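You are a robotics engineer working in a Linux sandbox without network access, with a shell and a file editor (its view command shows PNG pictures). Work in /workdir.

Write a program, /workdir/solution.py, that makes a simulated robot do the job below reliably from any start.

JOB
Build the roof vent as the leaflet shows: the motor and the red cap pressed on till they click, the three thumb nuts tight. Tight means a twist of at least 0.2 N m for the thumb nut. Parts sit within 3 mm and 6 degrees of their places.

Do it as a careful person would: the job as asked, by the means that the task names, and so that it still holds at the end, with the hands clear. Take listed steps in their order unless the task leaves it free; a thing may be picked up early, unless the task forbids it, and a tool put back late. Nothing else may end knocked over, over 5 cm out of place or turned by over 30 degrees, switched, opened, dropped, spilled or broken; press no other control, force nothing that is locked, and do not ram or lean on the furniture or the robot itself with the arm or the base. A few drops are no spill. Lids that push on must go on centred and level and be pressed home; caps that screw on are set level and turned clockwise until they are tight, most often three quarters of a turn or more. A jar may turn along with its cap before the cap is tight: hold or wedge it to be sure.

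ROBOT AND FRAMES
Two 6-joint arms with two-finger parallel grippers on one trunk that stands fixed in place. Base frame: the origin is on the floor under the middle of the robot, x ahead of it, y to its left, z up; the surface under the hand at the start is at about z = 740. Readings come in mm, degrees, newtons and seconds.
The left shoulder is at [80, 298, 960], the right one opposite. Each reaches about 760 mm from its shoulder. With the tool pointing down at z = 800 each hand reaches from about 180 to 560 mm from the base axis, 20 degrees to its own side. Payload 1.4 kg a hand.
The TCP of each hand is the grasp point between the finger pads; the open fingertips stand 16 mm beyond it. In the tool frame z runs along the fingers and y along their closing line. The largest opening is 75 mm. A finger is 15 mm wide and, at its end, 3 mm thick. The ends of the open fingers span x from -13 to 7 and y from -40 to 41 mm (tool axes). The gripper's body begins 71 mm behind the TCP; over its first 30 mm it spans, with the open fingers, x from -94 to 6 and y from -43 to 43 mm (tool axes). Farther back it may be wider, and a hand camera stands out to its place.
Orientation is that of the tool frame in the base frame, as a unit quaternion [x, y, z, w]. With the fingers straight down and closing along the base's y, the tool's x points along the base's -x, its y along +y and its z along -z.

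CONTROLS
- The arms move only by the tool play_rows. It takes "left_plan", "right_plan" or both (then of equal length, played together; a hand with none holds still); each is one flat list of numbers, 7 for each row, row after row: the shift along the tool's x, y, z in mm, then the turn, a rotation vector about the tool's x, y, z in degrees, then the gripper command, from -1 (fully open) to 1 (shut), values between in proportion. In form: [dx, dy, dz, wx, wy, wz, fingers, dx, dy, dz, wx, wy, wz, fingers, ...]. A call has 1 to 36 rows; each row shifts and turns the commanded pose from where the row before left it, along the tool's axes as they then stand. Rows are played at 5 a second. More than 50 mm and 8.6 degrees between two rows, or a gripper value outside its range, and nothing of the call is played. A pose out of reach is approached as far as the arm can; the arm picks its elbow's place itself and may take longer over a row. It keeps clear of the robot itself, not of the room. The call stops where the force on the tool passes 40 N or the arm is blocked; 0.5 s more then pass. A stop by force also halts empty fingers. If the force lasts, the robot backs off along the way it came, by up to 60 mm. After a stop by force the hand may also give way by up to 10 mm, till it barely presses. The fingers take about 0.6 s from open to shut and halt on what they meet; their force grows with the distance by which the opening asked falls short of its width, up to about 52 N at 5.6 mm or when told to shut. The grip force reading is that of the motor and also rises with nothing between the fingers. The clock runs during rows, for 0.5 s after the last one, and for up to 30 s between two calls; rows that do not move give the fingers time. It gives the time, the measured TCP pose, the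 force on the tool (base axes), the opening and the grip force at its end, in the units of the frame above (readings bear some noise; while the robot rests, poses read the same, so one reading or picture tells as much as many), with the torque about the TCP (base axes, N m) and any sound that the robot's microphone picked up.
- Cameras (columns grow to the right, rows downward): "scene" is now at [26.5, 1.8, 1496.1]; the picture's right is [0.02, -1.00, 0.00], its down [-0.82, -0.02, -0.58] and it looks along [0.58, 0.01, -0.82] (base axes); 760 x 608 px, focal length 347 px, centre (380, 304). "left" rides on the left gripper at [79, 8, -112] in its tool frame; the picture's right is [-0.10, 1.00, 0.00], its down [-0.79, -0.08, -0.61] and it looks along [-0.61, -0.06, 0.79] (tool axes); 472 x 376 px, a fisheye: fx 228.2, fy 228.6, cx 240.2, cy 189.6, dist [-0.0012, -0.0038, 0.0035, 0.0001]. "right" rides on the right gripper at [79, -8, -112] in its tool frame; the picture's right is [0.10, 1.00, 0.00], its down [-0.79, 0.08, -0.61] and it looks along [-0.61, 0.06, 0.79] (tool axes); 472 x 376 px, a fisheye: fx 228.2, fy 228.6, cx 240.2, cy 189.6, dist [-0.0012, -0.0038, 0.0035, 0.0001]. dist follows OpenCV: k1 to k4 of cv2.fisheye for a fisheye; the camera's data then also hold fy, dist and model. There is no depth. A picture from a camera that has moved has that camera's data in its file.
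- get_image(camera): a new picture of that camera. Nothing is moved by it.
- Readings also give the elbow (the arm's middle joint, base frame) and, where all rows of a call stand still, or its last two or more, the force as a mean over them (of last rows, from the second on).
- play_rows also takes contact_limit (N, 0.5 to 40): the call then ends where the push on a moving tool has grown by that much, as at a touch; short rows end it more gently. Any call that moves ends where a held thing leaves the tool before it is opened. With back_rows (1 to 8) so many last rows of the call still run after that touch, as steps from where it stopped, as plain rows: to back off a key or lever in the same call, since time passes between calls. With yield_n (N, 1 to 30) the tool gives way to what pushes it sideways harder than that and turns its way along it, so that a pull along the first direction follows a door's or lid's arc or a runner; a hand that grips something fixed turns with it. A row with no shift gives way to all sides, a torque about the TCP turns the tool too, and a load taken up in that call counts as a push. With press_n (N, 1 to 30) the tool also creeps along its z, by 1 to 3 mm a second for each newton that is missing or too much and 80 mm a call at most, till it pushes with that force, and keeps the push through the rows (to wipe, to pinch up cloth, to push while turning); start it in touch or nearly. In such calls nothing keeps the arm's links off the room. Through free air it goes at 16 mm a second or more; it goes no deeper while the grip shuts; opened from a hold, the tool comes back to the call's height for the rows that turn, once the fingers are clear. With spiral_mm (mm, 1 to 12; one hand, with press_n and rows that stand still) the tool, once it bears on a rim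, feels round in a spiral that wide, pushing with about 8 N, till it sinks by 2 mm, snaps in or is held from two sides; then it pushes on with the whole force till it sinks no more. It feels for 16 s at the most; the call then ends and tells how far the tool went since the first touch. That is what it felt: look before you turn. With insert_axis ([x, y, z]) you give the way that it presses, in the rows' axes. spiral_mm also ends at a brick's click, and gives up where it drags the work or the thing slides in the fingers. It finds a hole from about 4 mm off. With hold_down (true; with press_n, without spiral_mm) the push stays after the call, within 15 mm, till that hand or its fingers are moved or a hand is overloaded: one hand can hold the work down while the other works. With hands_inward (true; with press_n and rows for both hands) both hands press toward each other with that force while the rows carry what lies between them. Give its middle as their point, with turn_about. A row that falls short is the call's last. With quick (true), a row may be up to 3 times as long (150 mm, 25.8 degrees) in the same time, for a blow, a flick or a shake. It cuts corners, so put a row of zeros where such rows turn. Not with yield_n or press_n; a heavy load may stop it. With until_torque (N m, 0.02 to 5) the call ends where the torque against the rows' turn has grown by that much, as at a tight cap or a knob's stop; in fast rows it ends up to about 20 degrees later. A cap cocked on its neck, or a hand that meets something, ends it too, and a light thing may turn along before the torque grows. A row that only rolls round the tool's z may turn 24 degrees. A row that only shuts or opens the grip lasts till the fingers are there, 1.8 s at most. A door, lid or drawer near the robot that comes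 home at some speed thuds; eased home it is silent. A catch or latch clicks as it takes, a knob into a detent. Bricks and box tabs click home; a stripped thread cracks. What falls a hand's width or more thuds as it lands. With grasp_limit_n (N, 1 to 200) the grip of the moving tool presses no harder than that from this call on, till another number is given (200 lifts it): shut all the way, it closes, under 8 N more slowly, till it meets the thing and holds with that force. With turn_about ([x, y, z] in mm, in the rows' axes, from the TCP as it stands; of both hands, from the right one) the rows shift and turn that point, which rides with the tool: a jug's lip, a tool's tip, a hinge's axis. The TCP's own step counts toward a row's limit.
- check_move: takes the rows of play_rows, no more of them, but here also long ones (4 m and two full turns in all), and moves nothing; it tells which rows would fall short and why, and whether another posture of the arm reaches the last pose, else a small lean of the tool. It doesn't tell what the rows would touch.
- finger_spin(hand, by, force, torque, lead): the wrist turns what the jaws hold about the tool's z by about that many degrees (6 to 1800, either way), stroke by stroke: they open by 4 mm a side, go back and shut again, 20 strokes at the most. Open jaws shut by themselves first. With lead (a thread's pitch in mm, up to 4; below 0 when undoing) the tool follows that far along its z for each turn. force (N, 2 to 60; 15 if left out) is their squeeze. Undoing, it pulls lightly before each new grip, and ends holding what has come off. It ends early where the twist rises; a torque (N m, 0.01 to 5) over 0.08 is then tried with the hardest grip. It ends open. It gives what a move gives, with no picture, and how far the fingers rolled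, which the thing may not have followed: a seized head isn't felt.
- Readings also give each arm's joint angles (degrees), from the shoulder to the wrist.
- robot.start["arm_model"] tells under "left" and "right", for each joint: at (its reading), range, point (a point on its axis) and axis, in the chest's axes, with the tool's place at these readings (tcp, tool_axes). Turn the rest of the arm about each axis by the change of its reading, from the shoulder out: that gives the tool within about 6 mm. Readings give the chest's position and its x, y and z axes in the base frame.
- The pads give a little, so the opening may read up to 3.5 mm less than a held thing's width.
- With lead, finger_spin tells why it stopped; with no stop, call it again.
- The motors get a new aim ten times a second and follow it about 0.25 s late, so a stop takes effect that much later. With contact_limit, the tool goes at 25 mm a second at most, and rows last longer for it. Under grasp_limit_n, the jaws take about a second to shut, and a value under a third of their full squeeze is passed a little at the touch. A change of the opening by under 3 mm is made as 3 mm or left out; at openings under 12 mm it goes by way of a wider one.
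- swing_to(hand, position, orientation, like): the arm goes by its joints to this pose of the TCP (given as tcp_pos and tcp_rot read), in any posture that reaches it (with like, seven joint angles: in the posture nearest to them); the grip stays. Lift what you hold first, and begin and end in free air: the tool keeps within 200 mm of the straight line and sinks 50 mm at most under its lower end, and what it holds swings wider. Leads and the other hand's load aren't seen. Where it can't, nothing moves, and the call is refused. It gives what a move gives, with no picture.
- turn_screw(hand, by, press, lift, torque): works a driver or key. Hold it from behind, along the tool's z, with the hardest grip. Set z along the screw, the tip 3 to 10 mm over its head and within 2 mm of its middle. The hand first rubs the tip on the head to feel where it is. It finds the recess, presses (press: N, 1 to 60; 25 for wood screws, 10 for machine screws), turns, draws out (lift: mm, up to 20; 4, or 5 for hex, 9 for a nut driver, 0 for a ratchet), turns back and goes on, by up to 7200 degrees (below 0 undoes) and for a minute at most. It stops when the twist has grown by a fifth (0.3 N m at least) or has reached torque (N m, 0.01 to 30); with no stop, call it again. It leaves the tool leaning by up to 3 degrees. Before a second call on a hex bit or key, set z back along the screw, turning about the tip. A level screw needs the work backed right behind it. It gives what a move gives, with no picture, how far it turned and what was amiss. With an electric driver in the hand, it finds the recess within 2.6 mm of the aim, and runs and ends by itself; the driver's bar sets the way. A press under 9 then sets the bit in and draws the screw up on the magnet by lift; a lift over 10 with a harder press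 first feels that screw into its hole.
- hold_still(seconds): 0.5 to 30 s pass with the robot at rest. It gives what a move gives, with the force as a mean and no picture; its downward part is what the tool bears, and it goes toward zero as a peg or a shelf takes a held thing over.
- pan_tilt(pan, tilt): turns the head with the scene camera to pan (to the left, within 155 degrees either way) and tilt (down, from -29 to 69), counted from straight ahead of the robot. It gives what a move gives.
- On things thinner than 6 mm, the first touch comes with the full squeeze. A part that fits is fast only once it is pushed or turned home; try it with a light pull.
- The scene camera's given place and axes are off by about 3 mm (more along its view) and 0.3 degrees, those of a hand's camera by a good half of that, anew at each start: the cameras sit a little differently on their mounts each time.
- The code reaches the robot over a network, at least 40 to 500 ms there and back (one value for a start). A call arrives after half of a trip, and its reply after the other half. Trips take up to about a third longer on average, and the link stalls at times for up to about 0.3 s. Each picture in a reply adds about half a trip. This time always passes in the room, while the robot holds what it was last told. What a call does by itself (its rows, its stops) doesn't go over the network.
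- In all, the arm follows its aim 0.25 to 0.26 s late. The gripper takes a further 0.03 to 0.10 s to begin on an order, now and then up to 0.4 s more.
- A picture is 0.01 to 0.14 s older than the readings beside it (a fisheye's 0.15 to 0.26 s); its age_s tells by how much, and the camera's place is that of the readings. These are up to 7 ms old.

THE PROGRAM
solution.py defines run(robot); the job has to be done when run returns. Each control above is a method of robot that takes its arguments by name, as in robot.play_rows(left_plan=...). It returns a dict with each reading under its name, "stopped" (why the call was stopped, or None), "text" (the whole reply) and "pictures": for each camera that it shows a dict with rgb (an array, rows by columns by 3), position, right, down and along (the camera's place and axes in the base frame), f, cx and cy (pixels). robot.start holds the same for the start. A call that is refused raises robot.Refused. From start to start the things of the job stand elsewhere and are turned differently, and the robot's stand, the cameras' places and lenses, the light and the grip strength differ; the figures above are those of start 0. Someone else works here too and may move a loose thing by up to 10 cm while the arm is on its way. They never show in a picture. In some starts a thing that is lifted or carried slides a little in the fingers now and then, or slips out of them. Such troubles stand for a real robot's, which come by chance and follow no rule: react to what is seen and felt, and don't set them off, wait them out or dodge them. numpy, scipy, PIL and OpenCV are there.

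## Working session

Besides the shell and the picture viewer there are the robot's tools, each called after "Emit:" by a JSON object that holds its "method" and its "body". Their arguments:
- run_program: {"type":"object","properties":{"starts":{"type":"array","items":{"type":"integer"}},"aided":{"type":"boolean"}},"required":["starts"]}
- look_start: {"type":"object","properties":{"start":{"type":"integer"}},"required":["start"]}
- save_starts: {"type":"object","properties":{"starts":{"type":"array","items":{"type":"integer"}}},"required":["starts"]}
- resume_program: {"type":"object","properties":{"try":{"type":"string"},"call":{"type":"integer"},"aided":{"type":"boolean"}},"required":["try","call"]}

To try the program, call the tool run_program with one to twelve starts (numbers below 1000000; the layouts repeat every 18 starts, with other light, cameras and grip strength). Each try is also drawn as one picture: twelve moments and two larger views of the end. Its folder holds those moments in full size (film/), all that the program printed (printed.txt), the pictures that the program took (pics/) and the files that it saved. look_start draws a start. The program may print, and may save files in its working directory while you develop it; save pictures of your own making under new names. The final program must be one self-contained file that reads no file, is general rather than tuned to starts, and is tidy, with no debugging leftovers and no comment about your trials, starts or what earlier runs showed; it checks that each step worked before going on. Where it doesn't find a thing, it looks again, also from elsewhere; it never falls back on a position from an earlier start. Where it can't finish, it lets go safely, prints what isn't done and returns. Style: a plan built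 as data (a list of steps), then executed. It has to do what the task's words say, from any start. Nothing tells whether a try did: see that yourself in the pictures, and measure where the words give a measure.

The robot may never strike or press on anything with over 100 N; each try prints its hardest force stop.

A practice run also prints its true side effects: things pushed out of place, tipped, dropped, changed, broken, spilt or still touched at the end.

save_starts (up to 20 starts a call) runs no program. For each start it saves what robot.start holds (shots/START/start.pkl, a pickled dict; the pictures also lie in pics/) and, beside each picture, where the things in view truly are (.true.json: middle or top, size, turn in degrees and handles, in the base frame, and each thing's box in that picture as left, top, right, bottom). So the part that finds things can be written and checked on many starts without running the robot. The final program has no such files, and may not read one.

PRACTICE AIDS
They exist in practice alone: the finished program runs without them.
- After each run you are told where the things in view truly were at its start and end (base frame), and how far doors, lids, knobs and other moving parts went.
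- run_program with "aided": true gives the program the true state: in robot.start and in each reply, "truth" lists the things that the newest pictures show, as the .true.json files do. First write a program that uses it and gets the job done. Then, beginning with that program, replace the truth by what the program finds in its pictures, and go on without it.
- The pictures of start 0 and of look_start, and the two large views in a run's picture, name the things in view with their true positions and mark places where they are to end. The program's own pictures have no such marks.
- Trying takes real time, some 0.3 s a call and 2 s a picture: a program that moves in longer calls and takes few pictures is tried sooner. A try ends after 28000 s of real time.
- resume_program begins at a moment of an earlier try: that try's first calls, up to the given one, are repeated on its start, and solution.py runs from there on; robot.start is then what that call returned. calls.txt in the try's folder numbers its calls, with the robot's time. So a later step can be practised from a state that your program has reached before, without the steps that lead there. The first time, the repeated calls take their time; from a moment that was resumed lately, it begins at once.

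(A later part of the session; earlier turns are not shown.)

```bash
cd /workdir && cat src/g_skills.py src/h_plan.py
```

```text
# ---------------------------------------------------------------- handling the parts

IN_HAND = (1.5, .8, 1.5, 1.5, 3, 1.5)
PITCH = 1.0
TIGHT = .22     # N m


@dataclass
class Grip:
    """How a hand stands to an upright part: its heading and lean, and to which side the part's axis lies."""
    az: float
    lean: float
    side: int = 1

    def pose(self, kind, foot):
        offset = kind.grip * UP - kind.ahead * flat(self.az) - self.side * kind.aside * flat(self.az + 90)
        return foot + offset, leaning(self.az, self.lean)


def upright(axis):
    """The least turn that sets this axis upright."""
    return rot(unit(np.cross(axis, UP)) * np.degrees(np.arccos(np.clip(axis[2], -1, 1))))


def facing(R):
    """The heading of a tool with these axes."""
    return heading(R[:, 1]) - 90


class Fitter(Bench):
    """Picks parts up, brings them to their seats and makes them fast."""

    def __init__(self, robot):
        super().__init__(robot)
        self.grasp = None       # where the held part sits in the hand
        self.source = None      # where it was taken from, and at which heading of the hand
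        self.goal = None        # the grip with which it goes to its seat

    def place(self, step, height):
        return self.vent.world([*step.axis[:2], height])

    def offset(self, step):
        """How far the step's part is beside its axis, and the height of its foot."""
        foot = self.vent.local(self.parts[step.part].pose()[0])
        return norm(foot[:2] - step.axis[:2]), foot[2]

    def height(self, step):
        return self.offset(step)[1]

    def entered(self, step):
        aside, height = self.offset(step)
        return aside < 3.5 and height < step.mouth - step.entry

    def holder(self):
        return next((arm for arm in self.arms if arm.held is not None), None)

    # ---- choosing grips

    def merit(self, arm, part, foot, grip, rise, gap):
        """How well a grip suits a part whose foot is at this place, and up to rise above it."""
        p, R = grip.pose(part.kind, foot)
        qs = [arm.solve(p + height * UP, R) for height in (0, rise)]
        room = min(map(arm.chain.room, qs))
        if room < 3:
            return -99
        clear = self.clearance(p, R, gap, [part])
        return min(room, 12) + 3 * min(clear, 4) + .5 * min(clear, 14) - .06 * abs(qs[0][4] - 90)

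    def choose_stroke(self, arm, step):
        """The grips between which the hand can turn a nut farthest."""
        nut, foot, runs = self.parts[step.part], self.place(step, step.seat), []
        natural = heading(foot - arm.chain.points[0])
        for lean in (45, 50, 40, 55, 35):
            def free(grip):
                p, R = grip.pose(NUT, foot)
                return min(arm.room(p, R), arm.room(p + 12 * UP, R)) > 3 and self.clearance(p, R, 40, [nut]) > 1.5
            grips = [Grip(natural + turn, lean) for turn in range(48, -49, -4)]
            runs += [list(run) for fits, run in itertools.groupby(grips, free) if fits]
        run = max(runs, key=lambda run: len(run) - .1 * abs(run[0].lean - 45), default=[])
        if len(run) < 5:
            raise Trouble('the hand has no room to turn the nut')
        return run[0], run[-1]

    def choose_grips(self, arm, step):
        """The grips at the part's place and at its seat, which share one lean."""
        part, seat, options = self.parts[step.part], self.place(step, step.seat), []
        kind, natural = part.kind, heading(seat - arm.chain.points[0])
        rate = lambda grip: (self.merit(arm, part, seat, grip, step.mouth - step.seat + 15, kind.width + 12), grip)
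        first, last = self.choose_stroke(arm, step) if kind is NUT else (None, None)
        for lean, side in itertools.product([first.lean] if first else range(20, 70, 5), (1, -1) if kind.aside else (1,)):
            grips = [Grip(heading(part.pose()[0] - arm.chain.points[0]) + turn, lean, side) for turn in range(-48, 49, 12)]
            picks = [(self.merit(arm, part, part.pose()[0], grip, 40, kind.width + 22), grip) for grip in grips]
            if kind is DOME:
                turn = heading(self.vent.R[:, 0]) - heading(part.pose()[1][:, 0])
                pairs = [(pick, rate(Grip(natural + wrap(pick[1].az + turn - natural, kind.period), lean))) for pick in picks]
            elif kind is NUT:
                pairs = itertools.product(picks, [(20, Grip(min(first.az - 8, last.az + 64), lean))])
            else:
                pairs = itertools.product(picks, [rate(Grip(natural + turn, lean, side)) for turn in range(-48, 49, 12)])
            options += [(min(a[0], b[0]) + .3 * max(a[0], b[0]) - .12 * abs(lean - 35), a[1], b[1]) for a, b in pairs]
        score, at_place, at_seat = max(options, key=lambda option: option[0])
        if score < -20:
            raise Trouble(f'no grip reaches both the {kind.name} and its seat')
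        return at_place, at_seat

    def hand_for(self, step):
        """The arm on whose side the part is."""
        return self.left if self.vent.local(self.parts[step.part].pose()[0])[1] > -100 else self.right

    # ---- picking up and letting go

    def fetch(self, step):
        arm, part = self.hand_for(step), self.parts[step.part]
        kind = part.kind
        grip, self.goal = self.choose_grips(arm, step)
        p, R = grip.pose(kind, part.pose()[0])
        self.travel(arm, *arm.pose(self.aloft(arm, p - 25 * flat(grip.az), R)), 75)
        self.spot(arm, part)
        grip, self.goal = self.choose_grips(arm, step)
        for back, height, opening in ((10, 30, 75), (0, 3, kind.width + 26)):
            p, R = grip.pose(kind, part.pose()[0])
            arm.go(p + height * UP - back * flat(grip.az), R, 25 if back else 15, opening=opening)
            self.recheck(arm, part)
        arm.trim(*grip.pose(kind, part.pose()[0]), tolerance=1.5)
        arm.jaws(0, kind.squeeze, 7)
        if not kind.width - 4.5 < arm.gap < kind.width + 2.5 or arm.gap < .6 * kind.width:
            arm.jaws(kind.width + 26)
            raise Lost(f'the jaws missed the {kind.name}')
        self.source = part.pose()[0], part.parent, grip.az
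        part.attach(arm.hand)
        arm.held, self.grasp = part, (part.p, part.R)
        return arm

    def release(self, arm, parent):
        part, arm.held = arm.held, None
        part.attach(parent)
        arm.jaws(part.kind.width + 12)
        arm.lift(35 if part.kind is not NUT else 0)

    def put_back(self, arm):
        """Sets the held part down where it was taken from."""
        foot, parent, az = self.source
        self.travel(arm, *self.bringing(arm, foot + 12 * UP, wrap(az - facing(arm.hand.R))))
        arm.trim(*self.bringing(arm, foot + 10 * UP), arm.held.pose()[0])
        arm.lift(-12, touch=True)
        self.release(arm, parent)

    # ---- bringing a part to its seat

    def watch(self, arm, step):
        """Brings the other hand's camera to look from the side at the spot where a hand will set its part."""
        watcher, az, target, options = self.other(arm), facing(arm.hand.R), self.place(step, step.mouth + 10), []
        poses = [self.bringing(arm, self.place(step, height)) for height in (step.seat, step.mouth, step.mouth + 25)]
        offsets = [(stud - target) * [1, 1, 0] for stud in self.vent.world(STUDS)]
        best_turn = 60 if arm.held.kind is NUT else 90
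        for turn, lean, distance in itertools.product(range(48, 137, 8), (35, 45), range(130, 260, 15)):
            way = flat(az + turn * arm.side)
            p, R = target - distance * way + 75 * UP, leaning(az + turn * arm.side, lean)
            room = watcher.room(p, R)
            if room > 3:
                open_view = min([28] + [abs(np.cross(way, d)[2]) for d in offsets if d @ way < -20])
                options.append((min(room, 10) - .12 * abs(turn - best_turn) + .3 * open_view - .1 * distance + .1 * lean, p, R))
        for _, p, R in sorted(options, key=lambda option: -option[0]):
            if all(self.apart(pose, (p, R)) > ELBOW_ROOM for pose in poses) and self.clearance(p, R, 75) > 15:
                with contextlib.suppress(Trouble):
                    route = self.route(watcher, p, R)
                    if not self.crowded(watcher, route):
                        break
        else:
            raise Trouble('the other hand finds no place to look from')
        watcher.move(route, opening=75)

    def bringing(self, arm, foot, spin=0):
        """The hand's pose that has the held part upright with its foot at this place, turned by spin."""
        p, R = arm.held.pose()
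        turn = rot_z(spin) @ upright(R[:, 2])
        return foot + turn @ (arm.hand.p - p), turn @ arm.hand.R

    def sight(self, arm):
        """Measures the held part against the vent with both hands' cameras; it may have slid in the fingers."""
        part, (p, R) = arm.held, arm.hand.pose()
        views = [arm.picture(), self.other(arm).picture()]
        slides = grid((13, 1.3), 0, (13, 1.3), 0, (20, 4), 0)
        sizes = norm(slides * [1, 1, 1, .4, .4, .4], axis=1)
        guesses = np.hstack([slides[:, :3] @ R.T, slides[:, 3:] @ R.T])
        scores = sum(sweep(view, [part], self.scene(), p, guesses, 1.3, 5) for view in views) - .008 * sizes
        if scores.max() > scores[sizes < 2.5].max() + .1:
            slide = slides[scores.argmax()]
            self.grasp = part.p, part.R = rot(slide[3:]) @ part.p + slide[:3], rot(slide[3:]) @ part.R
        return self.measure(views, {part: IN_HAND}, origins={part: self.grasp})

    def present(self, arm, step):
        """Carries the held part to just over its place, with the other hand looking on."""
        arm.lift(25)
        over = self.place(step, max(step.mouth + 18, 72))
        self.travel(arm, *self.bringing(arm, over, wrap(self.goal.az - facing(arm.hand.R))))
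        self.watch(arm, step)
        self.sight(arm)

    def align(self, arm, foot, tolerance=1.2):
        """Sets the held part upright with its foot at this place, looking again after each correction."""
        part = arm.held
        for _ in range(4):
            keyed = part.kind is DOME
            spin = wrap(heading(self.vent.R[:, 0]) - heading(part.pose()[1][:, 0]), part.kind.period) if keyed else 0
            p, R = self.bringing(arm, foot, spin)
            if norm(p - arm.hand.p) > 12 or norm(rotvec(R @ arm.hand.R.T)) > 5:
                arm.go(p + 3 * UP, R)
            arm.trim(p, R, part.pose()[0], tolerance, (1, 1, .4, .6, .6, 1.3 if keyed else .2))
            before = part.pose()[0]
            self.sight(arm)
            if norm((part.pose()[0] - before)[:2]) < tolerance and norm((part.pose()[0] - foot)[:2]) < 1.5 * tolerance:
                break

    def enter(self, arm, step):
        """Gets the held part's foot past the mouth of its place; if it will not go in, tries a little to each side."""
        for ahead, aside in ((0, 0), (0, 0), (2, 0), (-2, 0), (0, 2), (0, -2)):
            shift = rot_z(facing(arm.hand.R)) @ [ahead, aside, 0]
            self.align(arm, self.place(step, step.mouth + 3) - 3 * arm.drift() + shift)
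            arm.dip(self.height(step) - step.mouth + 3)
            if not self.entered(step) or arm.held.kind is NUT:
                arm.wiggle()
            if not self.entered(step) or arm.held.kind is NUT:
                self.sight(arm)
            if self.entered(step):
                return
            arm.lift(step.mouth + 7 - self.height(step), touch=True)
        raise Trouble(f'the {arm.held.kind.name} does not go in')

    def lower(self, arm, step):
        arm.lift(step.seat - 2 - self.height(step), touch=True)
        if self.height(step) > step.seat + 4:
            arm.wiggle(4)

    # ---- the ways of making a part fast

    def slide(self, arm, step):
        """Takes the part as far down as the fingers have room; it slides the rest of the way by itself."""
        arm.lift(step.seat + 7 - self.height(step), touch=True)

    def rest(self, arm, step):
        self.lower(arm, step)
        arm.push(4)

    def snap(self, arm, step):
        arm.clicked = False
        self.lower(arm, step)
        for force in (12, 17, 22):
            if not arm.clicked:
                arm.push(force)
        if not arm.clicked:
            arm.play([arm.q] * 3, touch=True, press_n=28, insert_axis=(-UP @ arm.hand.R).tolist())
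        if not arm.clicked:
            raise Trouble(f'the {arm.held.kind.name} does not click')

    def thread(self, arm, step):
        foot, (p, R) = arm.held.pose()[0], arm.hand.pose()
        angle = wrap(self.choose_stroke(arm, step)[1].az - facing(R))
        turns = [rot_z(share * angle) for share in np.linspace(0, 1, 16)[1:]]
        qs = arm.course(arm.path((foot + turn @ (p - foot), turn @ R) for turn in turns), 20)
        arm.play(arm.chase(qs, 3), touch=True)

    def inspect(self, arm, step):
        """Looks with both hands' cameras whether the part is on its axis, and how high."""
        part, views = self.parts[step.part], [arm.picture(), self.other(arm).picture()]
        part.p, part.R = np.array([*step.axis[:2], step.seat]), upright(part.R[:, 2]) @ part.R
        span = (step.mouth - step.seat) / 2
        guesses = grid(0, 0, (span + 4, 1), 0, 0, (part.kind.period / 2 * (part.kind is WHEEL), 4)) + [0, 0, span, 0, 0, 0]
        scores = sum(sweep(view, [part], self.scene(), part.pose()[0], guesses, 1.3, 5) for view in views)
        best = guesses[(scores - .002 * guesses[:, 2]).argmax()]
        part.p, part.R = part.p + best[:3], rot(best[3:]) @ part.R
        if self.measure(views, {part: (1, 1, 2, 1.5, 1.5, 2)}).share[part] < .35 or self.offset(step)[0] > 4:
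            raise Lost(f'the {part.kind.name} does not show at its seat')
        if step.fastening != 'thread' and self.height(step) > step.seat + 3:
            raise Trouble(f'the {part.kind.name} is not home')

    def install(self, step):
        arm = self.holder() or self.fetch(step)
        if not self.entered(step):
            self.present(arm, step)
            self.enter(arm, step)
        getattr(self, step.fastening)(arm, step)
        self.release(arm, self.vent)
        self.inspect(arm, step)

    # ---- screwing a nut down

    def round_nut(self, arm, nut, start, end, lean):
        """Joint angles that take the hand round the nut from one heading to another, a row each."""
        n = int(abs(end - start) / 7.5) + 1
        shares = np.r_[0, (np.arange(n) + .5) / n, 1]
        return np.array(arm.path(Grip(start + (end - start) * share, lean).pose(NUT, nut.pose()[0]) for share in shares))

    def screw_down(self, step):
        """Turns the nut, stroke by stroke, till it is down and twice in a row stops the hand with the twist asked for."""
        nut, arm = self.parts[step.part], self.hand_for(step)
        first, last = self.choose_stroke(arm, step)
        self.park(self.other(arm))
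        wide, drop = NUT.width + 12, PITCH * (first.az - last.az) / 360
        if norm(arm.hand.p - nut.pose()[0]) > 30:
            self.travel(arm, *last.pose(NUT, nut.pose()[0]), wide)
        nut.p, nut.R = np.array([*step.axis[:2], nut.p[2]]), EYE3
        due, stops = nut.p[2], 0
        while stops < 2:
            if due < step.seat - 4:
                raise Trouble('the nut does not come tight')
            back = self.round_nut(arm, nut, facing(arm.hand.R), first.az, first.lean)
            arm.play([arm.q, *arm.chase(back), back[-1]], [wide] * (len(back) + 3))
            if self.measure([arm.picture()], {nut: (0, 0, .7, 0, 0, 0)}).share[nut] < .25:
                raise Lost('the nut does not show on its stud')
            arm.trim(*first.pose(NUT, nut.pose()[0]), tolerance=3, weights=(.8, .8, 1, .3, .3, .1), tries=3)
            forth = arm.chase(self.round_nut(arm, nut, first.az, last.az, first.lean), 1)
            shut = NUT.width - 5.2 - 1.5 * (due < step.seat - 1.5)
            stopped = arm.play([arm.q, *forth], [shut] * (len(forth) + 1), touch=True, until_torque=TIGHT)
            due, stops = due - drop, stops + 1 if 'torque' in (stopped or '') and nut.p[2] < step.seat + 2 else 0
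        arm.jaws(wide)
        arm.lift(25)

    # ---- whole steps

    def recover(self, step, trouble):
        """Gets ready for another go at a step."""
        arm = self.holder()
        if arm is None:
            for arm in self.arms:
                if arm.opening < 60 and arm.gap < 60:
                    arm.jaws(min(arm.gap + 16, 75))
            if isinstance(trouble, Lost):
                self.search(self.parts[step.part])

    def carry_out(self, step):
        """Does a step; after a mishap it sets things right and tries again, a few times."""
        part, mishap = self.parts[step.part], None
        for _ in range(4):
            try:
                if mishap:
                    print(f'{step.part}: {mishap}; trying again')
                    self.recover(step, mishap)
                if not (step.fastening == 'thread' and part.parent is self.vent and self.entered(step)):
                    self.install(step)
                if step.fastening == 'thread':
                    self.screw_down(step)
                return
            except (Trouble, self.robot.Refused) as trouble:
                mishap = trouble
        raise mishap

    def withdraw(self):
        """Sets down what is still held, and takes the hands away."""
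        for arm in sorted(self.arms, key=lambda arm: arm.held is not None):
            with contextlib.suppress(Trouble, self.robot.Refused):
                if arm.held is not None:
                    self.put_back(arm)
            with contextlib.suppress(Trouble, self.robot.Refused):
                if arm.held is None:
                    arm.jaws(max(arm.opening, min(arm.gap + 12, 75)))
                    self.park(arm)


# ---------------------------------------------------------------- the plan

@dataclass(eq=False)
class Step:
    """Which part goes where on the vent base, and how it is made fast. Heights are its foot's, over the table."""
    part: str
    axis: np.ndarray
    mouth: float            # where it first meets what takes it
    seat: float             # where it is home
    fastening: str          # 'rest', 'slide', 'snap' or 'thread'
    entry: float = 3.5      # how far below the mouth it has surely gone in


def build_plan():
    middle = np.zeros(3)
    return [Step('motor', middle, HOLDER_TOP, 14.5, 'snap'),
            Step('wheel', middle, SHAFT_TOP, 61.5, 'rest'),
            Step('cap', middle, SHAFT_TOP, 85.5, 'snap'),
            Step('screen', middle, COLLAR_TOP, 55, 'rest'),
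            *[Step(f'sleeve {k}', stud, STUD_TOP, 55, 'slide') for k, stud in enumerate(STUDS)],
            Step('dome', middle, STUD_TOP - 22, 85.3, 'rest'),
            *[Step(f'nut {k}', stud, STUD_TOP + 2, 110.3, 'thread', entry=1.4) for k, stud in enumerate(STUDS)]]


def run(robot):
    fitter, plan = Fitter(robot), build_plan()
    try:
        fitter.prepare()
        while plan:
            fitter.carry_out(plan[0])
            plan.pop(0)
        print('The roof vent is built.')
    except (Trouble, robot.Refused) as trouble:
        print(f'Stopped: {trouble}. Not done: {", ".join(step.part for step in plan)}.')
    fitter.withdraw()
```

```bash
cd /workdir && cat dev/hook.py dev/draw.py dev/mk.sh dev/full.py dev/lg.sh dev/cr.py dev/rf.py dev/sub.py dev/lib.py dev/sh.py dev/util.py
```

```text
import pickle,time,os,traceback
np.set_printoptions(precision=2,suppress=True,linewidth=170)
_dbg=open('debug.txt','w');_S={'n':0,'m':0,'t':0,'B':None}
def dbg(*a): print(f"[{_S['n']}]",*a,file=_dbg,flush=True)
class Spy:
    def __init__(s,r): s.r=r;s.start=r.start;s.Refused=r.Refused;s.log=[];changes(r.start.get('truth') or [])
    def __getattr__(s,name):
        def f(**k):
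            try: r=getattr(s.r,name)(**k)
            except s.Refused as e: dbg('REFUSED',name,e);raise
            _S['n']+=1;_S['last']=r if 'left_tcp_pos' in r else _S.get('last');changes(r.get('truth') or []);_S['truth']=r.get('truth') or _S.get('truth');_S['t']=r.get('t',_S['t']);s.last=r
            s.log.append((_S['n'],name,k,{a:b for a,b in r.items() if a not in('pictures','text')}))
            ex=[l for l in r['text'].split('\n') if 'reach' in l or not l.startswith(('t:','left','right','chest','head','stops so'))] if name!='get_image' else []
            if (r['stopped'] or ex) and 'torque grew' not in str(r['stopped']): dbg('!!',name,r['stopped'],[e for e in ex if e!=r['stopped']])
            return r
        return f
def nodes_of(B): return B.scene()+[a.camera for a in B.arms]+[B.head,B.head_error]
def state(B):
    N=nodes_of(B);ix=lambda n:None if n is None else N.index(n)
    return dict(n=_S['n'],nodes=[(n.p,n.R,ix(n.parent)) for n in N],arms=[{k:(ix(v) if k=='held' else v) for k,v in a.__dict__.items() if k not in('robot','pair','chain','hand','fingers','camera')} for a in B.arms],
      extra={k:v for k,v in B.__dict__.items() if isinstance(v,(int,float,str,np.ndarray,set)) or k=='grasp'},goal=B.goal and B.goal.__dict__,source=B.source and (B.source[0],ix(B.source[1]),*B.source[2:]))
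def setstate(B,S):
    N=nodes_of(B)
    for n,(p,R,k) in zip(N,S['nodes']): n.p,n.R,n.parent=p,R,None if k is None else N[k]
    for a,d in zip(B.arms,S['arms']):
        a.__dict__.update(d);a.held=None if d['held'] is None else N[d['held']]
    B.__dict__.update(S['extra']);B.goal=S.get('goal') and Grip(**S['goal']);so=S.get('source');B.source=so and (so[0],None if so[1] is None else N[so[1]],*so[2:])
def snap(B,name,**more):
    pickle.dump({**state(B),'more':more},open(f'snap_{name}.pkl','wb'));dbg('SNAP',name,'t',_S['t'])
def restore(cls,robot,run,name):
    S=pickle.load(open(f'/workdir/runs/{run}/snap_{name}.pkl','rb'))
    real=robot.start;robot.start=pickle.load(open('/workdir/shots/0/start.pkl','rb'));B=cls(robot);robot.start=real
    setstate(B,S);_S['n']=S['n'];_S['B']=B;return B,S['more']
def nm(B,n): return next((k for k,v in B.parts.items() if v is n),n.kind.name if n.kind else '?')
def wrap_(cls,name):
    def d(f):
        o=getattr(cls,name);setattr(cls,name,lambda s,*a,**k:f(o,s,*a,**k))
    return d
@wrap_(Bench,'measure')
def _(o,B,views,free=None,*a,**k):
    b4=[(x.hand.p.copy(),x.hand.R) for x in B.arms];f4={n:(n.p.copy(),n.R) for n in (free or {})};st=state(B)
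    f=o(B,views,free,*a,**k);_S['m']+=1
    dbg(f"M{_S['m']}",*[f"{x.name[0]}{(x.hand.p-p).round(1)}{rotvec(x.hand.R@R.T).round(1)}" for x,(p,R) in zip(B.arms,b4) if any(v.node is x.camera for v in views)],
        *[f"{nm(B,n)}{(n.p-p).round(1)}{rotvec(n.R@R.T).round(1)} {f.share.get(n,0):.2f}/{f.count.get(n,0)}" for n,(p,R) in f4.items()],f'vent {f.share[B.vent]:.2f}/{f.count[B.vent]}',*[f'part {f.share[m]:.2f}/{f.count[m]}' for m in ([B.parts[_S['step'].part]] if 'step' in _S else []) if m not in f4])
    cv2.imwrite(f"m{_S['m']:03d}.jpg",np.hstack([overlay(v,B.things(),B.scene())[200:,110:830] for v in views])[...,::-1],[1,88])
    N=nodes_of(B);pickle.dump(dict(before=st,after=state(B),views=[(N.index(v.node),v.image.clip(0,255).astype(np.uint8),v.f,v.centre,v.dist) for v in views],free={N.index(n):s for n,s in (free or {}).items()}),open(f"m{_S['m']:03d}.pkl",'wb'))
    return f
def F(A): return np.round(_S['last'].get(A.name+'_contact_force',[0])).astype(int)
@wrap_(Arm,'move')
def _(o,A,w,*a,**k):
    q0=A.q;r=o(A,w,*a,**k);dbg('  move',A.name[0],'to',A.pose(w[-1])[0].round(0),'err',(A.hand.p-A.pose(w[-1])[0]).round(1),'eq',(A.q-w[-1]).round(1),'F',F(A),'gap',A.gap);return r
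@wrap_(Arm,'pulse')
def _(o,A,c,*a,**k):
    q0=A.q;r=o(A,c,*a,**k);dbg('  pulse',c.round(2),(A.q-q0).round(2));return r
@wrap_(Arm,'trim')
def _(o,A,p,R,at=None,*a,**k):
    l=A.hand.local(A.hand.p if at is None else at);n=_S['n'];r=o(A,p,R,at,*a,**k)
    if _S['n']>n: dbg('  trim',r,_S['n']-n,(A.hand.world(l)-p-R@l).round(1),rotvec(A.hand.R@R.T).round(1))
    return r
@wrap_(Arm,'jaws')
def _(o,A,*a,**k):
    r=o(A,*a,**k);dbg('jaws',a,'gap',A.gap,'grip',_S['last'][A.name+'_grip_force'],'F',F(A));return r
@wrap_(Arm,'play')
def _(o,A,*a,**k):
    r=o(A,*a,**k)
    if 'until_torque' in k: L=_S['last'];dbg('STROKE',r and r[:20],'gap',A.gap,'grip',L[A.name+'_grip_force'],'T',L[A.name+'_torque'][2],'F',F(A),'z',round(A.hand.p[2]-740,1),'nut',round(_S['B'].parts[_S['step'].part].p[2],1),tru(_S['B'],_S['step']),'t',_S['t'])
    return r
for nme in ('dip','wiggle','push'):
    @wrap_(Arm,nme)
    def _(o,A,*a,nme=nme,**k):
        r=o(A,*a,**k);show(_S['B'],A,nme+str(np.round(a,1)));return r
for nme in ('align','lower','slide','thread','present'):
    @wrap_(Fitter,nme)
    def _(o,B,A,*a,nme=nme,**k):
        r=o(B,A,*a,**k);show(B,A,nme);return r
@wrap_(Fitter,'sight')
def _(o,B,A):
    g=B.grasp;r=o(B,A)
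    if g is not B.grasp: dbg('SLID',(B.grasp[0]-g[0]).round(1),rotvec(B.grasp[1]@g[1].T).round(1))
    show(B,A,'sight');return r
@wrap_(Fitter,'inspect')
def _(o,B,A,st):
    try: o(B,A,st)
    finally: dbg('INSPECT',st.part,np.round(B.offset(st),1),'seat',st.seat,tru(B,st))
@wrap_(Fitter,'choose_grips')
def _(o,B,*a,**k):
    r=o(B,*a,**k);dbg('grips',[(round(g.az),g.lean,g.side) for g in r]);return r
@wrap_(Bench,'survey')
def _(o,B,things,*a,**k):
    _S['B']=B;r=o(B,things,*a,**k);dbg('SURVEY',*[f'{nm(B,t)} {t.p[:2].round()} {round(heading(t.R[:,0]))} {s:.2f};' for t,s in zip(things,r)]);return r
@wrap_(Fitter,'carry_out')
def _(o,B,st):
    _S['B']=B;_S['step']=st;dbg('STEP',st.part);snap(B,st.part.replace(' ',''));return o(B,st)
@wrap_(Fitter,'recover')
def _(o,B,st,*a):
    dbg('RECOVER',st.part,repr(a[0]),[f.name for f in traceback.extract_tb(a[0].__traceback__) if f.name not in('_','<lambda>')]);snap(B,f"rec{_S['n']}",trouble=(type(a[0]).__name__,str(a[0])),step=st.part);return o(B,st,*a)
def guarded(f):
    def run(robot):
        R=Spy(robot);t=time.time()
        try: f(R)
        except Exception: dbg(traceback.format_exc());print(traceback.format_exc()[-400:])
        dbg('END robot t',_S['t'],'real',round(time.time()-t),'cpu',round(time.process_time()));pickle.dump(R.log,open('calls.pkl','wb'))
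    return run
def tru(B,st):
    name=st.part.split()[0];c=B.parts[st.part].pose()[0]
    T=sorted([t for t in _S.get('truth') or [] if name in t['name']],key=lambda t:norm(t['centre'][:2]-c[:2]))
    return 'TRUE '+' '.join(f"{np.array(t['centre'])-[0,0,740]} y{t['yaw']:.0f} t{t['tilt']} f{t['foot_top_z'][0]-740:.0f}" for t in T[:1])
def show(B,A,t):
    m=A.held
    if m is not None: dbg(t,'foot',(B.vent.local(m.pose()[0])-_S['step'].axis).round(1),'ax',m.pose()[1][:2,2],'F',F(A),'gap',A.gap,tru(B,_S['step']) if t=='sight' else '')
_seen={}
def changes(T):
    for name in {t['name'] for t in T}:
        for t in [t for t in T if t['name']==name]:
            old=_seen.setdefault(name,[]);c=np.array(t['centre'])
            if not any(norm(c-o)<4 for o in old):
                old.append(c);B=_S['B']
                if B and not any(a.held is not None and norm(a.hand.p-c)<90 for a in B.arms) and not (abs(c[:2]-B.vent.p[:2]).max()<95): dbg('SEEN',name,c,'yaw',t['yaw'],'tilt',t['tilt'])
def overlay(view,bodies,scene,k=2):
    im=cv2.resize(np.clip(view.image,0,255).astype(np.uint8),None,fx=k,fy=k,interpolation=cv2.INTER_CUBIC)
    for b in bodies:
        sm=view.samples(b,scene,4)
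        for u in view.pixels(b.world(b.shape.points(sm)[0])): cv2.circle(im,tuple(np.round(((u+.5)*k-.5)*16).astype(int)),12,(0,255,0),-1,cv2.LINE_AA,4)
    return np.ascontiguousarray(im[::-1,::-1]) if view.dist is not None else im
#!/bin/bash
cd /workdir; cat src/*.py dev/draw.py dev/hook.py $1 > solution.py; python -c "exec(open('/workdir/solution.py').read())" && rm -f debug.txt
run=guarded(run)
#!/bin/bash
r=${1:-$(ls /workdir/runs | tail -1)}; grep -vE "${2:-^\[[0-9]+\]   }" /workdir/runs/$r/debug.txt | sed -E "s/; the commanded pose is now the measured one//g; s/ +/ /g; s/\[ /[/g; s/ \]/]/g; s/\. / /g; s/\.\]/]/g"
exec(open('/workdir/dev/rf.py').read())
# cr.py halfwidth run:part:i[b] ...
w=int(sys.argv[1]);ims=[]
for a in sys.argv[2:]:
    run,name,idx=a.split(':');run=glob.glob(f'/workdir/runs/*_start{run}')[-1].split('/')[-1] if '_' not in run else run
    for i in idx.split(','):
        B,V,F=reload(run,int(i.rstrip('b')),'before' if 'b' in i else 'after');m=B.parts[name]
        for v in V: ims.append(cv2.putText(cv2.resize(crop(v,B,m.world([0,0,m.kind.height/2]),w,max(160//w,1)),(320,320)),run[-3:]+' '+i,(5,22),0,.7,(255,255,0),2))
save('a',tile(ims,6))
exec(open('/workdir/dev/lib.py').read())
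h=open('/workdir/dev/hook.py').read();exec(h[h.index('def nodes_of'):h.index('def snap')]);_S={'n':0}
class Stub:
    start=pickle.load(open('/workdir/shots/0/start.pkl','rb'))
def reload(run,i,which='before'):
    D=pickle.load(open(f'/workdir/runs/{run}/m{i:03d}.pkl','rb'));B=Fitter(Stub);setstate(B,D[which]);N=nodes_of(B);V=[]
    for k,im,f,c,d in D['views']:
        v=View(dict(rgb=im,f=1,cx=0,cy=0),N[k]);v.f,v.centre,v.dist=f,c,d;V.append(v)
    return B,V,{N[k]:s for k,s in D['free'].items()}
def crop(v,B,X,w=50,k=6,bodies=None):
    im=overlay(v,bodies or B.things(),B.scene(),k);u=(np.array(v.image.shape[1::-1])-1-v.pixels(X)) if v.dist is not None else v.pixels(X);u=(u.clip(0,np.array(v.image.shape[1::-1])-1)*k).astype(int);W=w*k
    return np.pad(im,((W,W),(W,W),(0,0)))[u[1]:u[1]+2*W,u[0]:u[0]+2*W]
def sub(path,pairs):
    s=open(path).read()
    for a,b in pairs:
        assert s.count(a)==1,(path,a,s.count(a))
        s=s.replace(a,b)
    open(path,'w').write(s)
def cut(path,a,b,new):
    s=open(path).read();assert s.count(a)==1,(a,s.count(a));i=s.index(a);j=s.index(b,i+1) if b else len(s)
    open(path,'w').write(s[:i]+new+s[j:])
import sys,glob,time;sys.path.insert(0,'/workdir/dev')
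from util import *
for f in sorted(glob.glob('/workdir/src/*.py')): exec(compile(open(f).read(),f,'exec'))
np.set_printoptions(precision=2,suppress=True,linewidth=170)
exec(open('/workdir/dev/draw.py').read())
import sys,cv2,numpy as np
sys.path.insert(0,'/workdir/dev');from util import *
run=sys.argv[1];k=float(sys.argv[2]);ims=[]
for i in sys.argv[3:]:
    im=cv2.imread(f'/workdir/runs/{run}/m{int(i):03d}.jpg')[...,::-1]
    for j in range(0,im.shape[1],720): ims.append(cv2.putText(up(im[:,j:j+720],k),i,(5,25),0,.8,(255,255,0),2))
save('a',tile(ims,int(1950//(720*k))))
import pickle,cv2,numpy as np,glob,sys
def load(run): return pickle.load(open(f'/workdir/runs/{run}/log.pkl','rb'))
def pics(log,cam=None):
    out=[];last=log[0][2]
    for n,k,r in log[1:]:
        if r is None: continue
        if 'left_tcp_pos' in r: last=r
        if n=='get_image' and (cam is None or k['camera']==cam):
            p=dict(r['pictures'][k['camera']]);p['cam']=k['camera'];p['read']=last;p['truth']=r.get('truth');out.append(p)
    return out
def save(n,im): cv2.imwrite(f'/workdir/v/{n}.png',np.ascontiguousarray(im[...,::-1]))
def tile(ims,c):
    h=max(i.shape[0] for i in ims);w=max(i.shape[1] for i in ims)
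    G=np.zeros((h*((len(ims)+c-1)//c),w*c,3),np.uint8)
    for i,m in enumerate(ims): G[i//c*h:i//c*h+m.shape[0],i%c*w:i%c*w+m.shape[1]]=m
    return G
def up(im,f): return cv2.resize(np.ascontiguousarray(im),None,fx=f,fy=f,interpolation=cv2.INTER_CUBIC)
def plot(series,title='',w=280,h=230,lines=False):
    im=np.full((h,w,3),255,np.uint8);cols=[(220,0,0),(0,0,220),(0,150,0),(230,140,0),(150,0,150),(0,150,150),(0,0,0)]
    S=[(np.asarray(x,float),np.asarray(y,float)) for x,y in series if len(x)]
    x0,x1=min(x.min() for x,y in S),max(x.max() for x,y in S)+1e-9;y0,y1=min(y.min() for x,y in S),max(y.max() for x,y in S)+1e-9
    f=lambda x,y:(int(8+(x-x0)/(x1-x0)*(w-16)),int(h-18-(y-y0)/(y1-y0)*(h-36)))
    cv2.line(im,f(x0,0),f(x1,0),(190,190,190));cv2.line(im,f(0,y0),f(0,y1),(190,190,190))
    for (x,y),c in zip(S,cols*3):
        P=[f(a,b) for a,b in zip(x,y)]
        for p in P: cv2.circle(im,p,2,c,-1)
        if lines: cv2.polylines(im,[np.array(P)],False,c)
    cv2.putText(im,f'{title} y[{y0:.2f},{y1:.2f}]',(4,12),0,.42,(0,0,0));cv2.putText(im,f'x[{x0:.2f},{x1:.2f}]',(4,h-4),0,.42,(0,0,0));cv2.rectangle(im,(0,0),(w-1,h-1),(0,0,0))
    return im
```

View /workdir/start0/pics/000_scene.png

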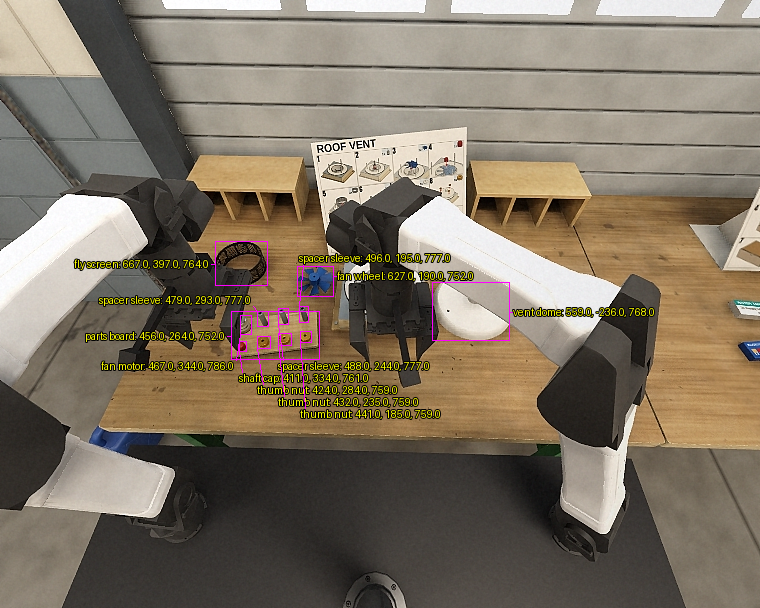

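```bash
cd /workdir && ls runs | tail -14 && ls runs/024_start106 | grep -v '^m[0-9]' && dev/lg.sh 024_start106 | awk '/STEP dome/{f=1} f' | cut -c1-230
```

```text
022_start0
023_start0
024_start100
024_start101
024_start102
024_start103
024_start104
024_start105
024_start106
024_start107
024_start108
024_start109
024_start110
024_start111
calls.pkl
calls.txt
debug.txt
film
film.png
pics
printed.txt
snap_cap.pkl
snap_dome.pkl
snap_motor.pkl
snap_nut0.pkl
snap_rec277.pkl
snap_rec280.pkl
snap_rec281.pkl
snap_screen.pkl
snap_sleeve0.pkl
snap_sleeve1.pkl
snap_sleeve2.pkl
snap_wheel.pkl
solution.py
[216] STEP dome
[216] SNAP dome t 479.3
[216] grips [(35, 35, 1), (29, 35, 1)]
[218] M53 r[0.1 1.2 0.6][0.4 -0.1 0] vent 0.95/102 part 0.86/128
[218] grips [(35, 35, 1), (29, 35, 1)]
[220] M54 r[0.3 -0.2 0.4][0.1 -0.1 -0] vent 0.99/75 part 0.81/143
[222] M55 r[0.1 -0 0][-0 -0 0] vent 0.91/62 part 0.65/102
[224] jaws (0, 50, 7) gap 32.9 grip 46.8 F [-1 0 0]
[230] M56 l[0.6 0.1 0.2][-0.2 0 0.2] r[-0.8 0.7 -1.6][-0 0.2 0] dome[-0.3 0.1 0.3][0.6 0.1 0.1] 0.59/160 vent 0.97/182
[230] sight foot [-0.4 3.6 113.2] ax [-0.01 0.01] F [-5 -3 -4] gap 32.9 TRUE [579 5 142] y-90 t0 f113
[230] present foot [-0.4 3.6 113.2] ax [-0.01 0.01] F [-5 -3 -4] gap 32.9 
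[234] M57 l[0.1 -0.1 0][-0 -0 -0] r[0.3 -0.4 -0.2][-0 0 -0] dome[0.1 0 -0.2][0.1 0.1 -0] 0.61/164 vent 0.97/175
[234] sight foot [1 -0.5 98.1] ax [0.01 -0] F [0 -1 -2] gap 32.9 TRUE [581 -1 126] y-90 t1 f97
[234] align foot [1 -0.5 98.1] ax [0.01 -0] F [0 -1 -2] gap 32.9 
[235] dip[6.3] foot [0.6 -0.9 96.7] ax [0.01 -0] F [-5 -2 -2] gap 32.9 
[236] wiggle[] foot [-1.8 -1.8 85.6] ax [0.03 0.01] F [-2 -1 1] gap 33.0 
[237] lower foot [-0.5 -0.9 86.8] ax [0.02 0] F [-3 -2 -1] gap 33.0 
[238] push[4] foot [-0.6 -1 86.6] ax [0.02 0] F [-3 -2 -3] gap 33.0 
[239] jaws (44.2,) gap 44.0 grip 0.0 F [-1 0 0]
[242] M58 l[-0.1 0.1 -0][-0 0 0] r[-1.2 -0 -2.7][-0.3 0.3 0] dome[0.5 -0.6 -2.2][-0.3 0.2 0] 0.60/180 vent 0.95/184
[242] INSPECT dome [0.7 85.9] seat 85.3 TRUE [580 0 114] y-90 t0 f86
[242] STEP nut 0
[242] SNAP nut0 t 541.1
[242] grips [(-25, 50, 1), (-11, 50, 1)]
[244] M59 l[-0.4 -0.1 -0.6][0.1 0.1 -0.1] nut 0[-0.1 0.2 0][0 -0 0] 0.92/24 vent 0.88/115
[244] grips [(-23, 50, 1), (-11, 50, 1)]
[246] M60 l[0.1 0.8 -0.2][0 0 0.2] nut 0[-0.2 -0.4 -0.2][0.2 0 0] 0.69/36 vent 0.86/91
[248] M61 l[-0.3 0.2 -0.3][0.1 0.1 -0] nut 0[-0 -0.2 -0.2][0.1 0 -0] 0.40/20 vent 0.23/17
[254] jaws (0, 40, 7) gap 25.6 grip 34.8 F [1 1 0]
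[260] M62 l[0.7 1.2 -0.1][0.2 -0.1 0.1] r[0.2 0.2 0.8][0.1 -0.1 0] nut 0[0.1 -0.6 0.1][-0.1 -1.7 -0] 0.70/45 vent 0.94/160
[260] sight foot [0.4 -0.6 135.1] ax [-0.02 0] F [-4 2 -2] gap 25.6 TRUE [656 -1 143] y-110 t1 f135
[260] present foot [0.4 -0.6 135.1] ax [-0.02 0] F [-4 2 -2] gap 25.6 
[271] M63 l[-0.9 0.6 -0.8][0.1 0.3 -0.1] r[0.2 -0.3 0.2][-0 -0 -0.1] nut 0[-0.8 -0.1 -0.7][0.1 -0.6 -0] 0.70/31 vent 0.96/160
[271] sight foot [-0.7 -0.6 119.9] ax [-0 -0.01] F [-1 0 -2] gap 25.3 TRUE [656 0 128] y-114 t0 f120
[271] align foot [-0.7 -0.6 119.9] ax [-0 -0.01] F [-1 0 -2] gap 25.3 
[272] dip[4.1] foot [-2.4 -0.4 112.9] ax [0.01 -0.02] F [-1 2 -1] gap 25.3 
[273] wiggle[] foot [-2.7 -1.3 109.3] ax [0.01 -0.02] F [-1 1 6] gap 25.3 
[275] M64 l[0.9 1.1 -0.4][0 -0.1 0.2] r[0 -0.1 0.1][-0 -0 0] nut 0[-0.1 0.6 0.2][-0 0.4 -0] 0.50/12 vent 0.97/155
[275] sight foot [-1.4 0.4 108.8] ax [0.02 -0.03] F [-1 1 6] gap 25.3 TRUE [656 0 123] y-114 t0 f116
[276] thread foot [2.1 3.4 109.8] ax [-0 -0.02] F [0 1 2] gap 25.4 
[277] jaws (38.5,) gap 38.4 grip 0.0 F [0 0 -2]
[277] RECOVER nut 0 Trouble('the left arm cannot reach there') ['carry_out', 'install', 'release', 'lift', 'go', 'line', 'path']
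[277] SNAP rec277 t 617.6
[278] jaws (54.4,) gap 54.3 grip 0.1 F [-2 1 4]
[278] grips [(-26, 50, 1), (-11, 50, 1)]
[280] M65 l[0.9 0.8 1.7][-0.1 -0.2 0.2] nut 0[0.1 -0.3 0.1][0 0 -0] 0.12/5 vent 0.17/1
[280] RECOVER nut 0 Lost('the thumb nut is not where it was') ['carry_out', 'install', 'fetch', 'spot', 'recheck']
[280] SNAP rec280 t 623.4
[281] !! play_rows stopped in row 29 (left hand): the arm was blocked []
[281] RECOVER nut 0 Trouble('the left arm was stopped (stopped in row 29 (left hand): the arm was blocked)') ['carry_out', 'recover', 'search', 'survey', 'park', 'travel', 'move', 'play']
[281] SNAP rec281 t 631.3
[281] grips [(-26, 50, 1), (-11, 50, 1)]
[284] M66 l[0.2 1 -0.1][-0.2 0.1 0.3] nut 0[-0.3 -0 -0.1][0 -0 -0] 0.20/8 vent 0.87/13
[285] jaws (75,) gap 75.0 grip 0.1 F [-2 1 -1]
[286] !! play_rows stopped in row 29 (left hand): the arm was blocked []
[287] jaws (75,) gap 75.0 grip 0.1 F [0 0 0]
[288] END robot t 655.2 real 1180 cpu 91
```

```bash
cd /workdir && python dev/cr.py 40 '106:nut 0:62,63,64' && cp v/a.png v/b.png && python dev/sh.py 024_start106 0.9 64 65 66 && dev/lg.sh 024_start106 '  pulse' | tail -32 | cut -c1-200
```

```text
[260] sight foot [0.4 -0.6 135.1] ax [-0.02 0] F [-4 2 -2] gap 25.6 TRUE [656 -1 143] y-110 t1 f135
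[260] present foot [0.4 -0.6 135.1] ax [-0.02 0] F [-4 2 -2] gap 25.6 
[261] move l to [652 1 886] err [2.6 -4.2 7.9] eq [0.2 2.5 -6.2 2.7 0.1 -0] F [-3 2 0] gap 25.5
[269] trim False 8 [0.1 -0.9 -2.2] [0.8 0.1 1.6]
[271] M63 l[-0.9 0.6 -0.8][0.1 0.3 -0.1] r[0.2 -0.3 0.2][-0 -0 -0.1] nut 0[-0.8 -0.1 -0.7][0.1 -0.6 -0] 0.70/31 vent 0.96/160
[271] sight foot [-0.7 -0.6 119.9] ax [-0 -0.01] F [-1 0 -2] gap 25.3 TRUE [656 0 128] y-114 t0 f120
[271] align foot [-0.7 -0.6 119.9] ax [-0 -0.01] F [-1 0 -2] gap 25.3 
[272] dip[4.1] foot [-2.4 -0.4 112.9] ax [0.01 -0.02] F [-1 2 -1] gap 25.3 
[273] wiggle[] foot [-2.7 -1.3 109.3] ax [0.01 -0.02] F [-1 1 6] gap 25.3 
[275] M64 l[0.9 1.1 -0.4][0 -0.1 0.2] r[0 -0.1 0.1][-0 -0 0] nut 0[-0.1 0.6 0.2][-0 0.4 -0] 0.50/12 vent 0.97/155
[275] sight foot [-1.4 0.4 108.8] ax [0.02 -0.03] F [-1 1 6] gap 25.3 TRUE [656 0 123] y-114 t0 f116
[276] thread foot [2.1 3.4 109.8] ax [-0 -0.02] F [0 1 2] gap 25.4 
[277] jaws (38.5,) gap 38.4 grip 0.0 F [0 0 -2]
[277] RECOVER nut 0 Trouble('the left arm cannot reach there') ['carry_out', 'install', 'release', 'lift', 'go', 'line', 'path']
[277] SNAP rec277 t 617.6
[278] jaws (54.4,) gap 54.3 grip 0.1 F [-2 1 4]
[278] grips [(-26, 50, 1), (-11, 50, 1)]
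[279] move l to [631 17 924] err [16.8 -9.3 18.3] eq [-0 25.6 -55.3 30.8 -0.6 -0.9] F [-2 2 -2] gap 75.0
[280] M65 l[0.9 0.8 1.7][-0.1 -0.2 0.2] nut 0[0.1 -0.3 0.1][0 0 -0] 0.12/5 vent 0.17/1
[280] RECOVER nut 0 Lost('the thumb nut is not where it was') ['carry_out', 'install', 'fetch', 'spot', 'recheck']
[280] SNAP rec280 t 623.4
[281] !! play_rows stopped in row 29 (left hand): the arm was blocked []
[281] RECOVER nut 0 Trouble('the left arm was stopped (stopped in row 29 (left hand): the arm was blocked)') ['carry_out', 'recover', 'search', 'survey', 'park', 'travel', 'move', 'play']
[281] SNAP rec281 t 631.3
[281] grips [(-26, 50, 1), (-11, 50, 1)]
[283] move l to [631 17 924] err [3.9 -3.1 7.7] eq [-0 25.2 -54.3 34.6 -0.4 0.1] F [0 1 0] gap 75.0
[284] M66 l[0.2 1 -0.1][-0.2 0.1 0.3] nut 0[-0.3 -0 -0.1][0 -0 -0] 0.20/8 vent 0.87/13
[285] jaws (75,) gap 75.0 grip 0.1 F [-2 1 -1]
[286] !! play_rows stopped in row 29 (left hand): the arm was blocked []
[287] jaws (75,) gap 75.0 grip 0.1 F [0 0 0]
[288] move r to [240 -450 1000] err [1.3 -0.2 -1.1] eq [-0 0.1 0.2 -0.4 -0.2 -0] F [0 0 0] gap 75.0
[288] END robot t 655.2 real 1180 cpu 91
```

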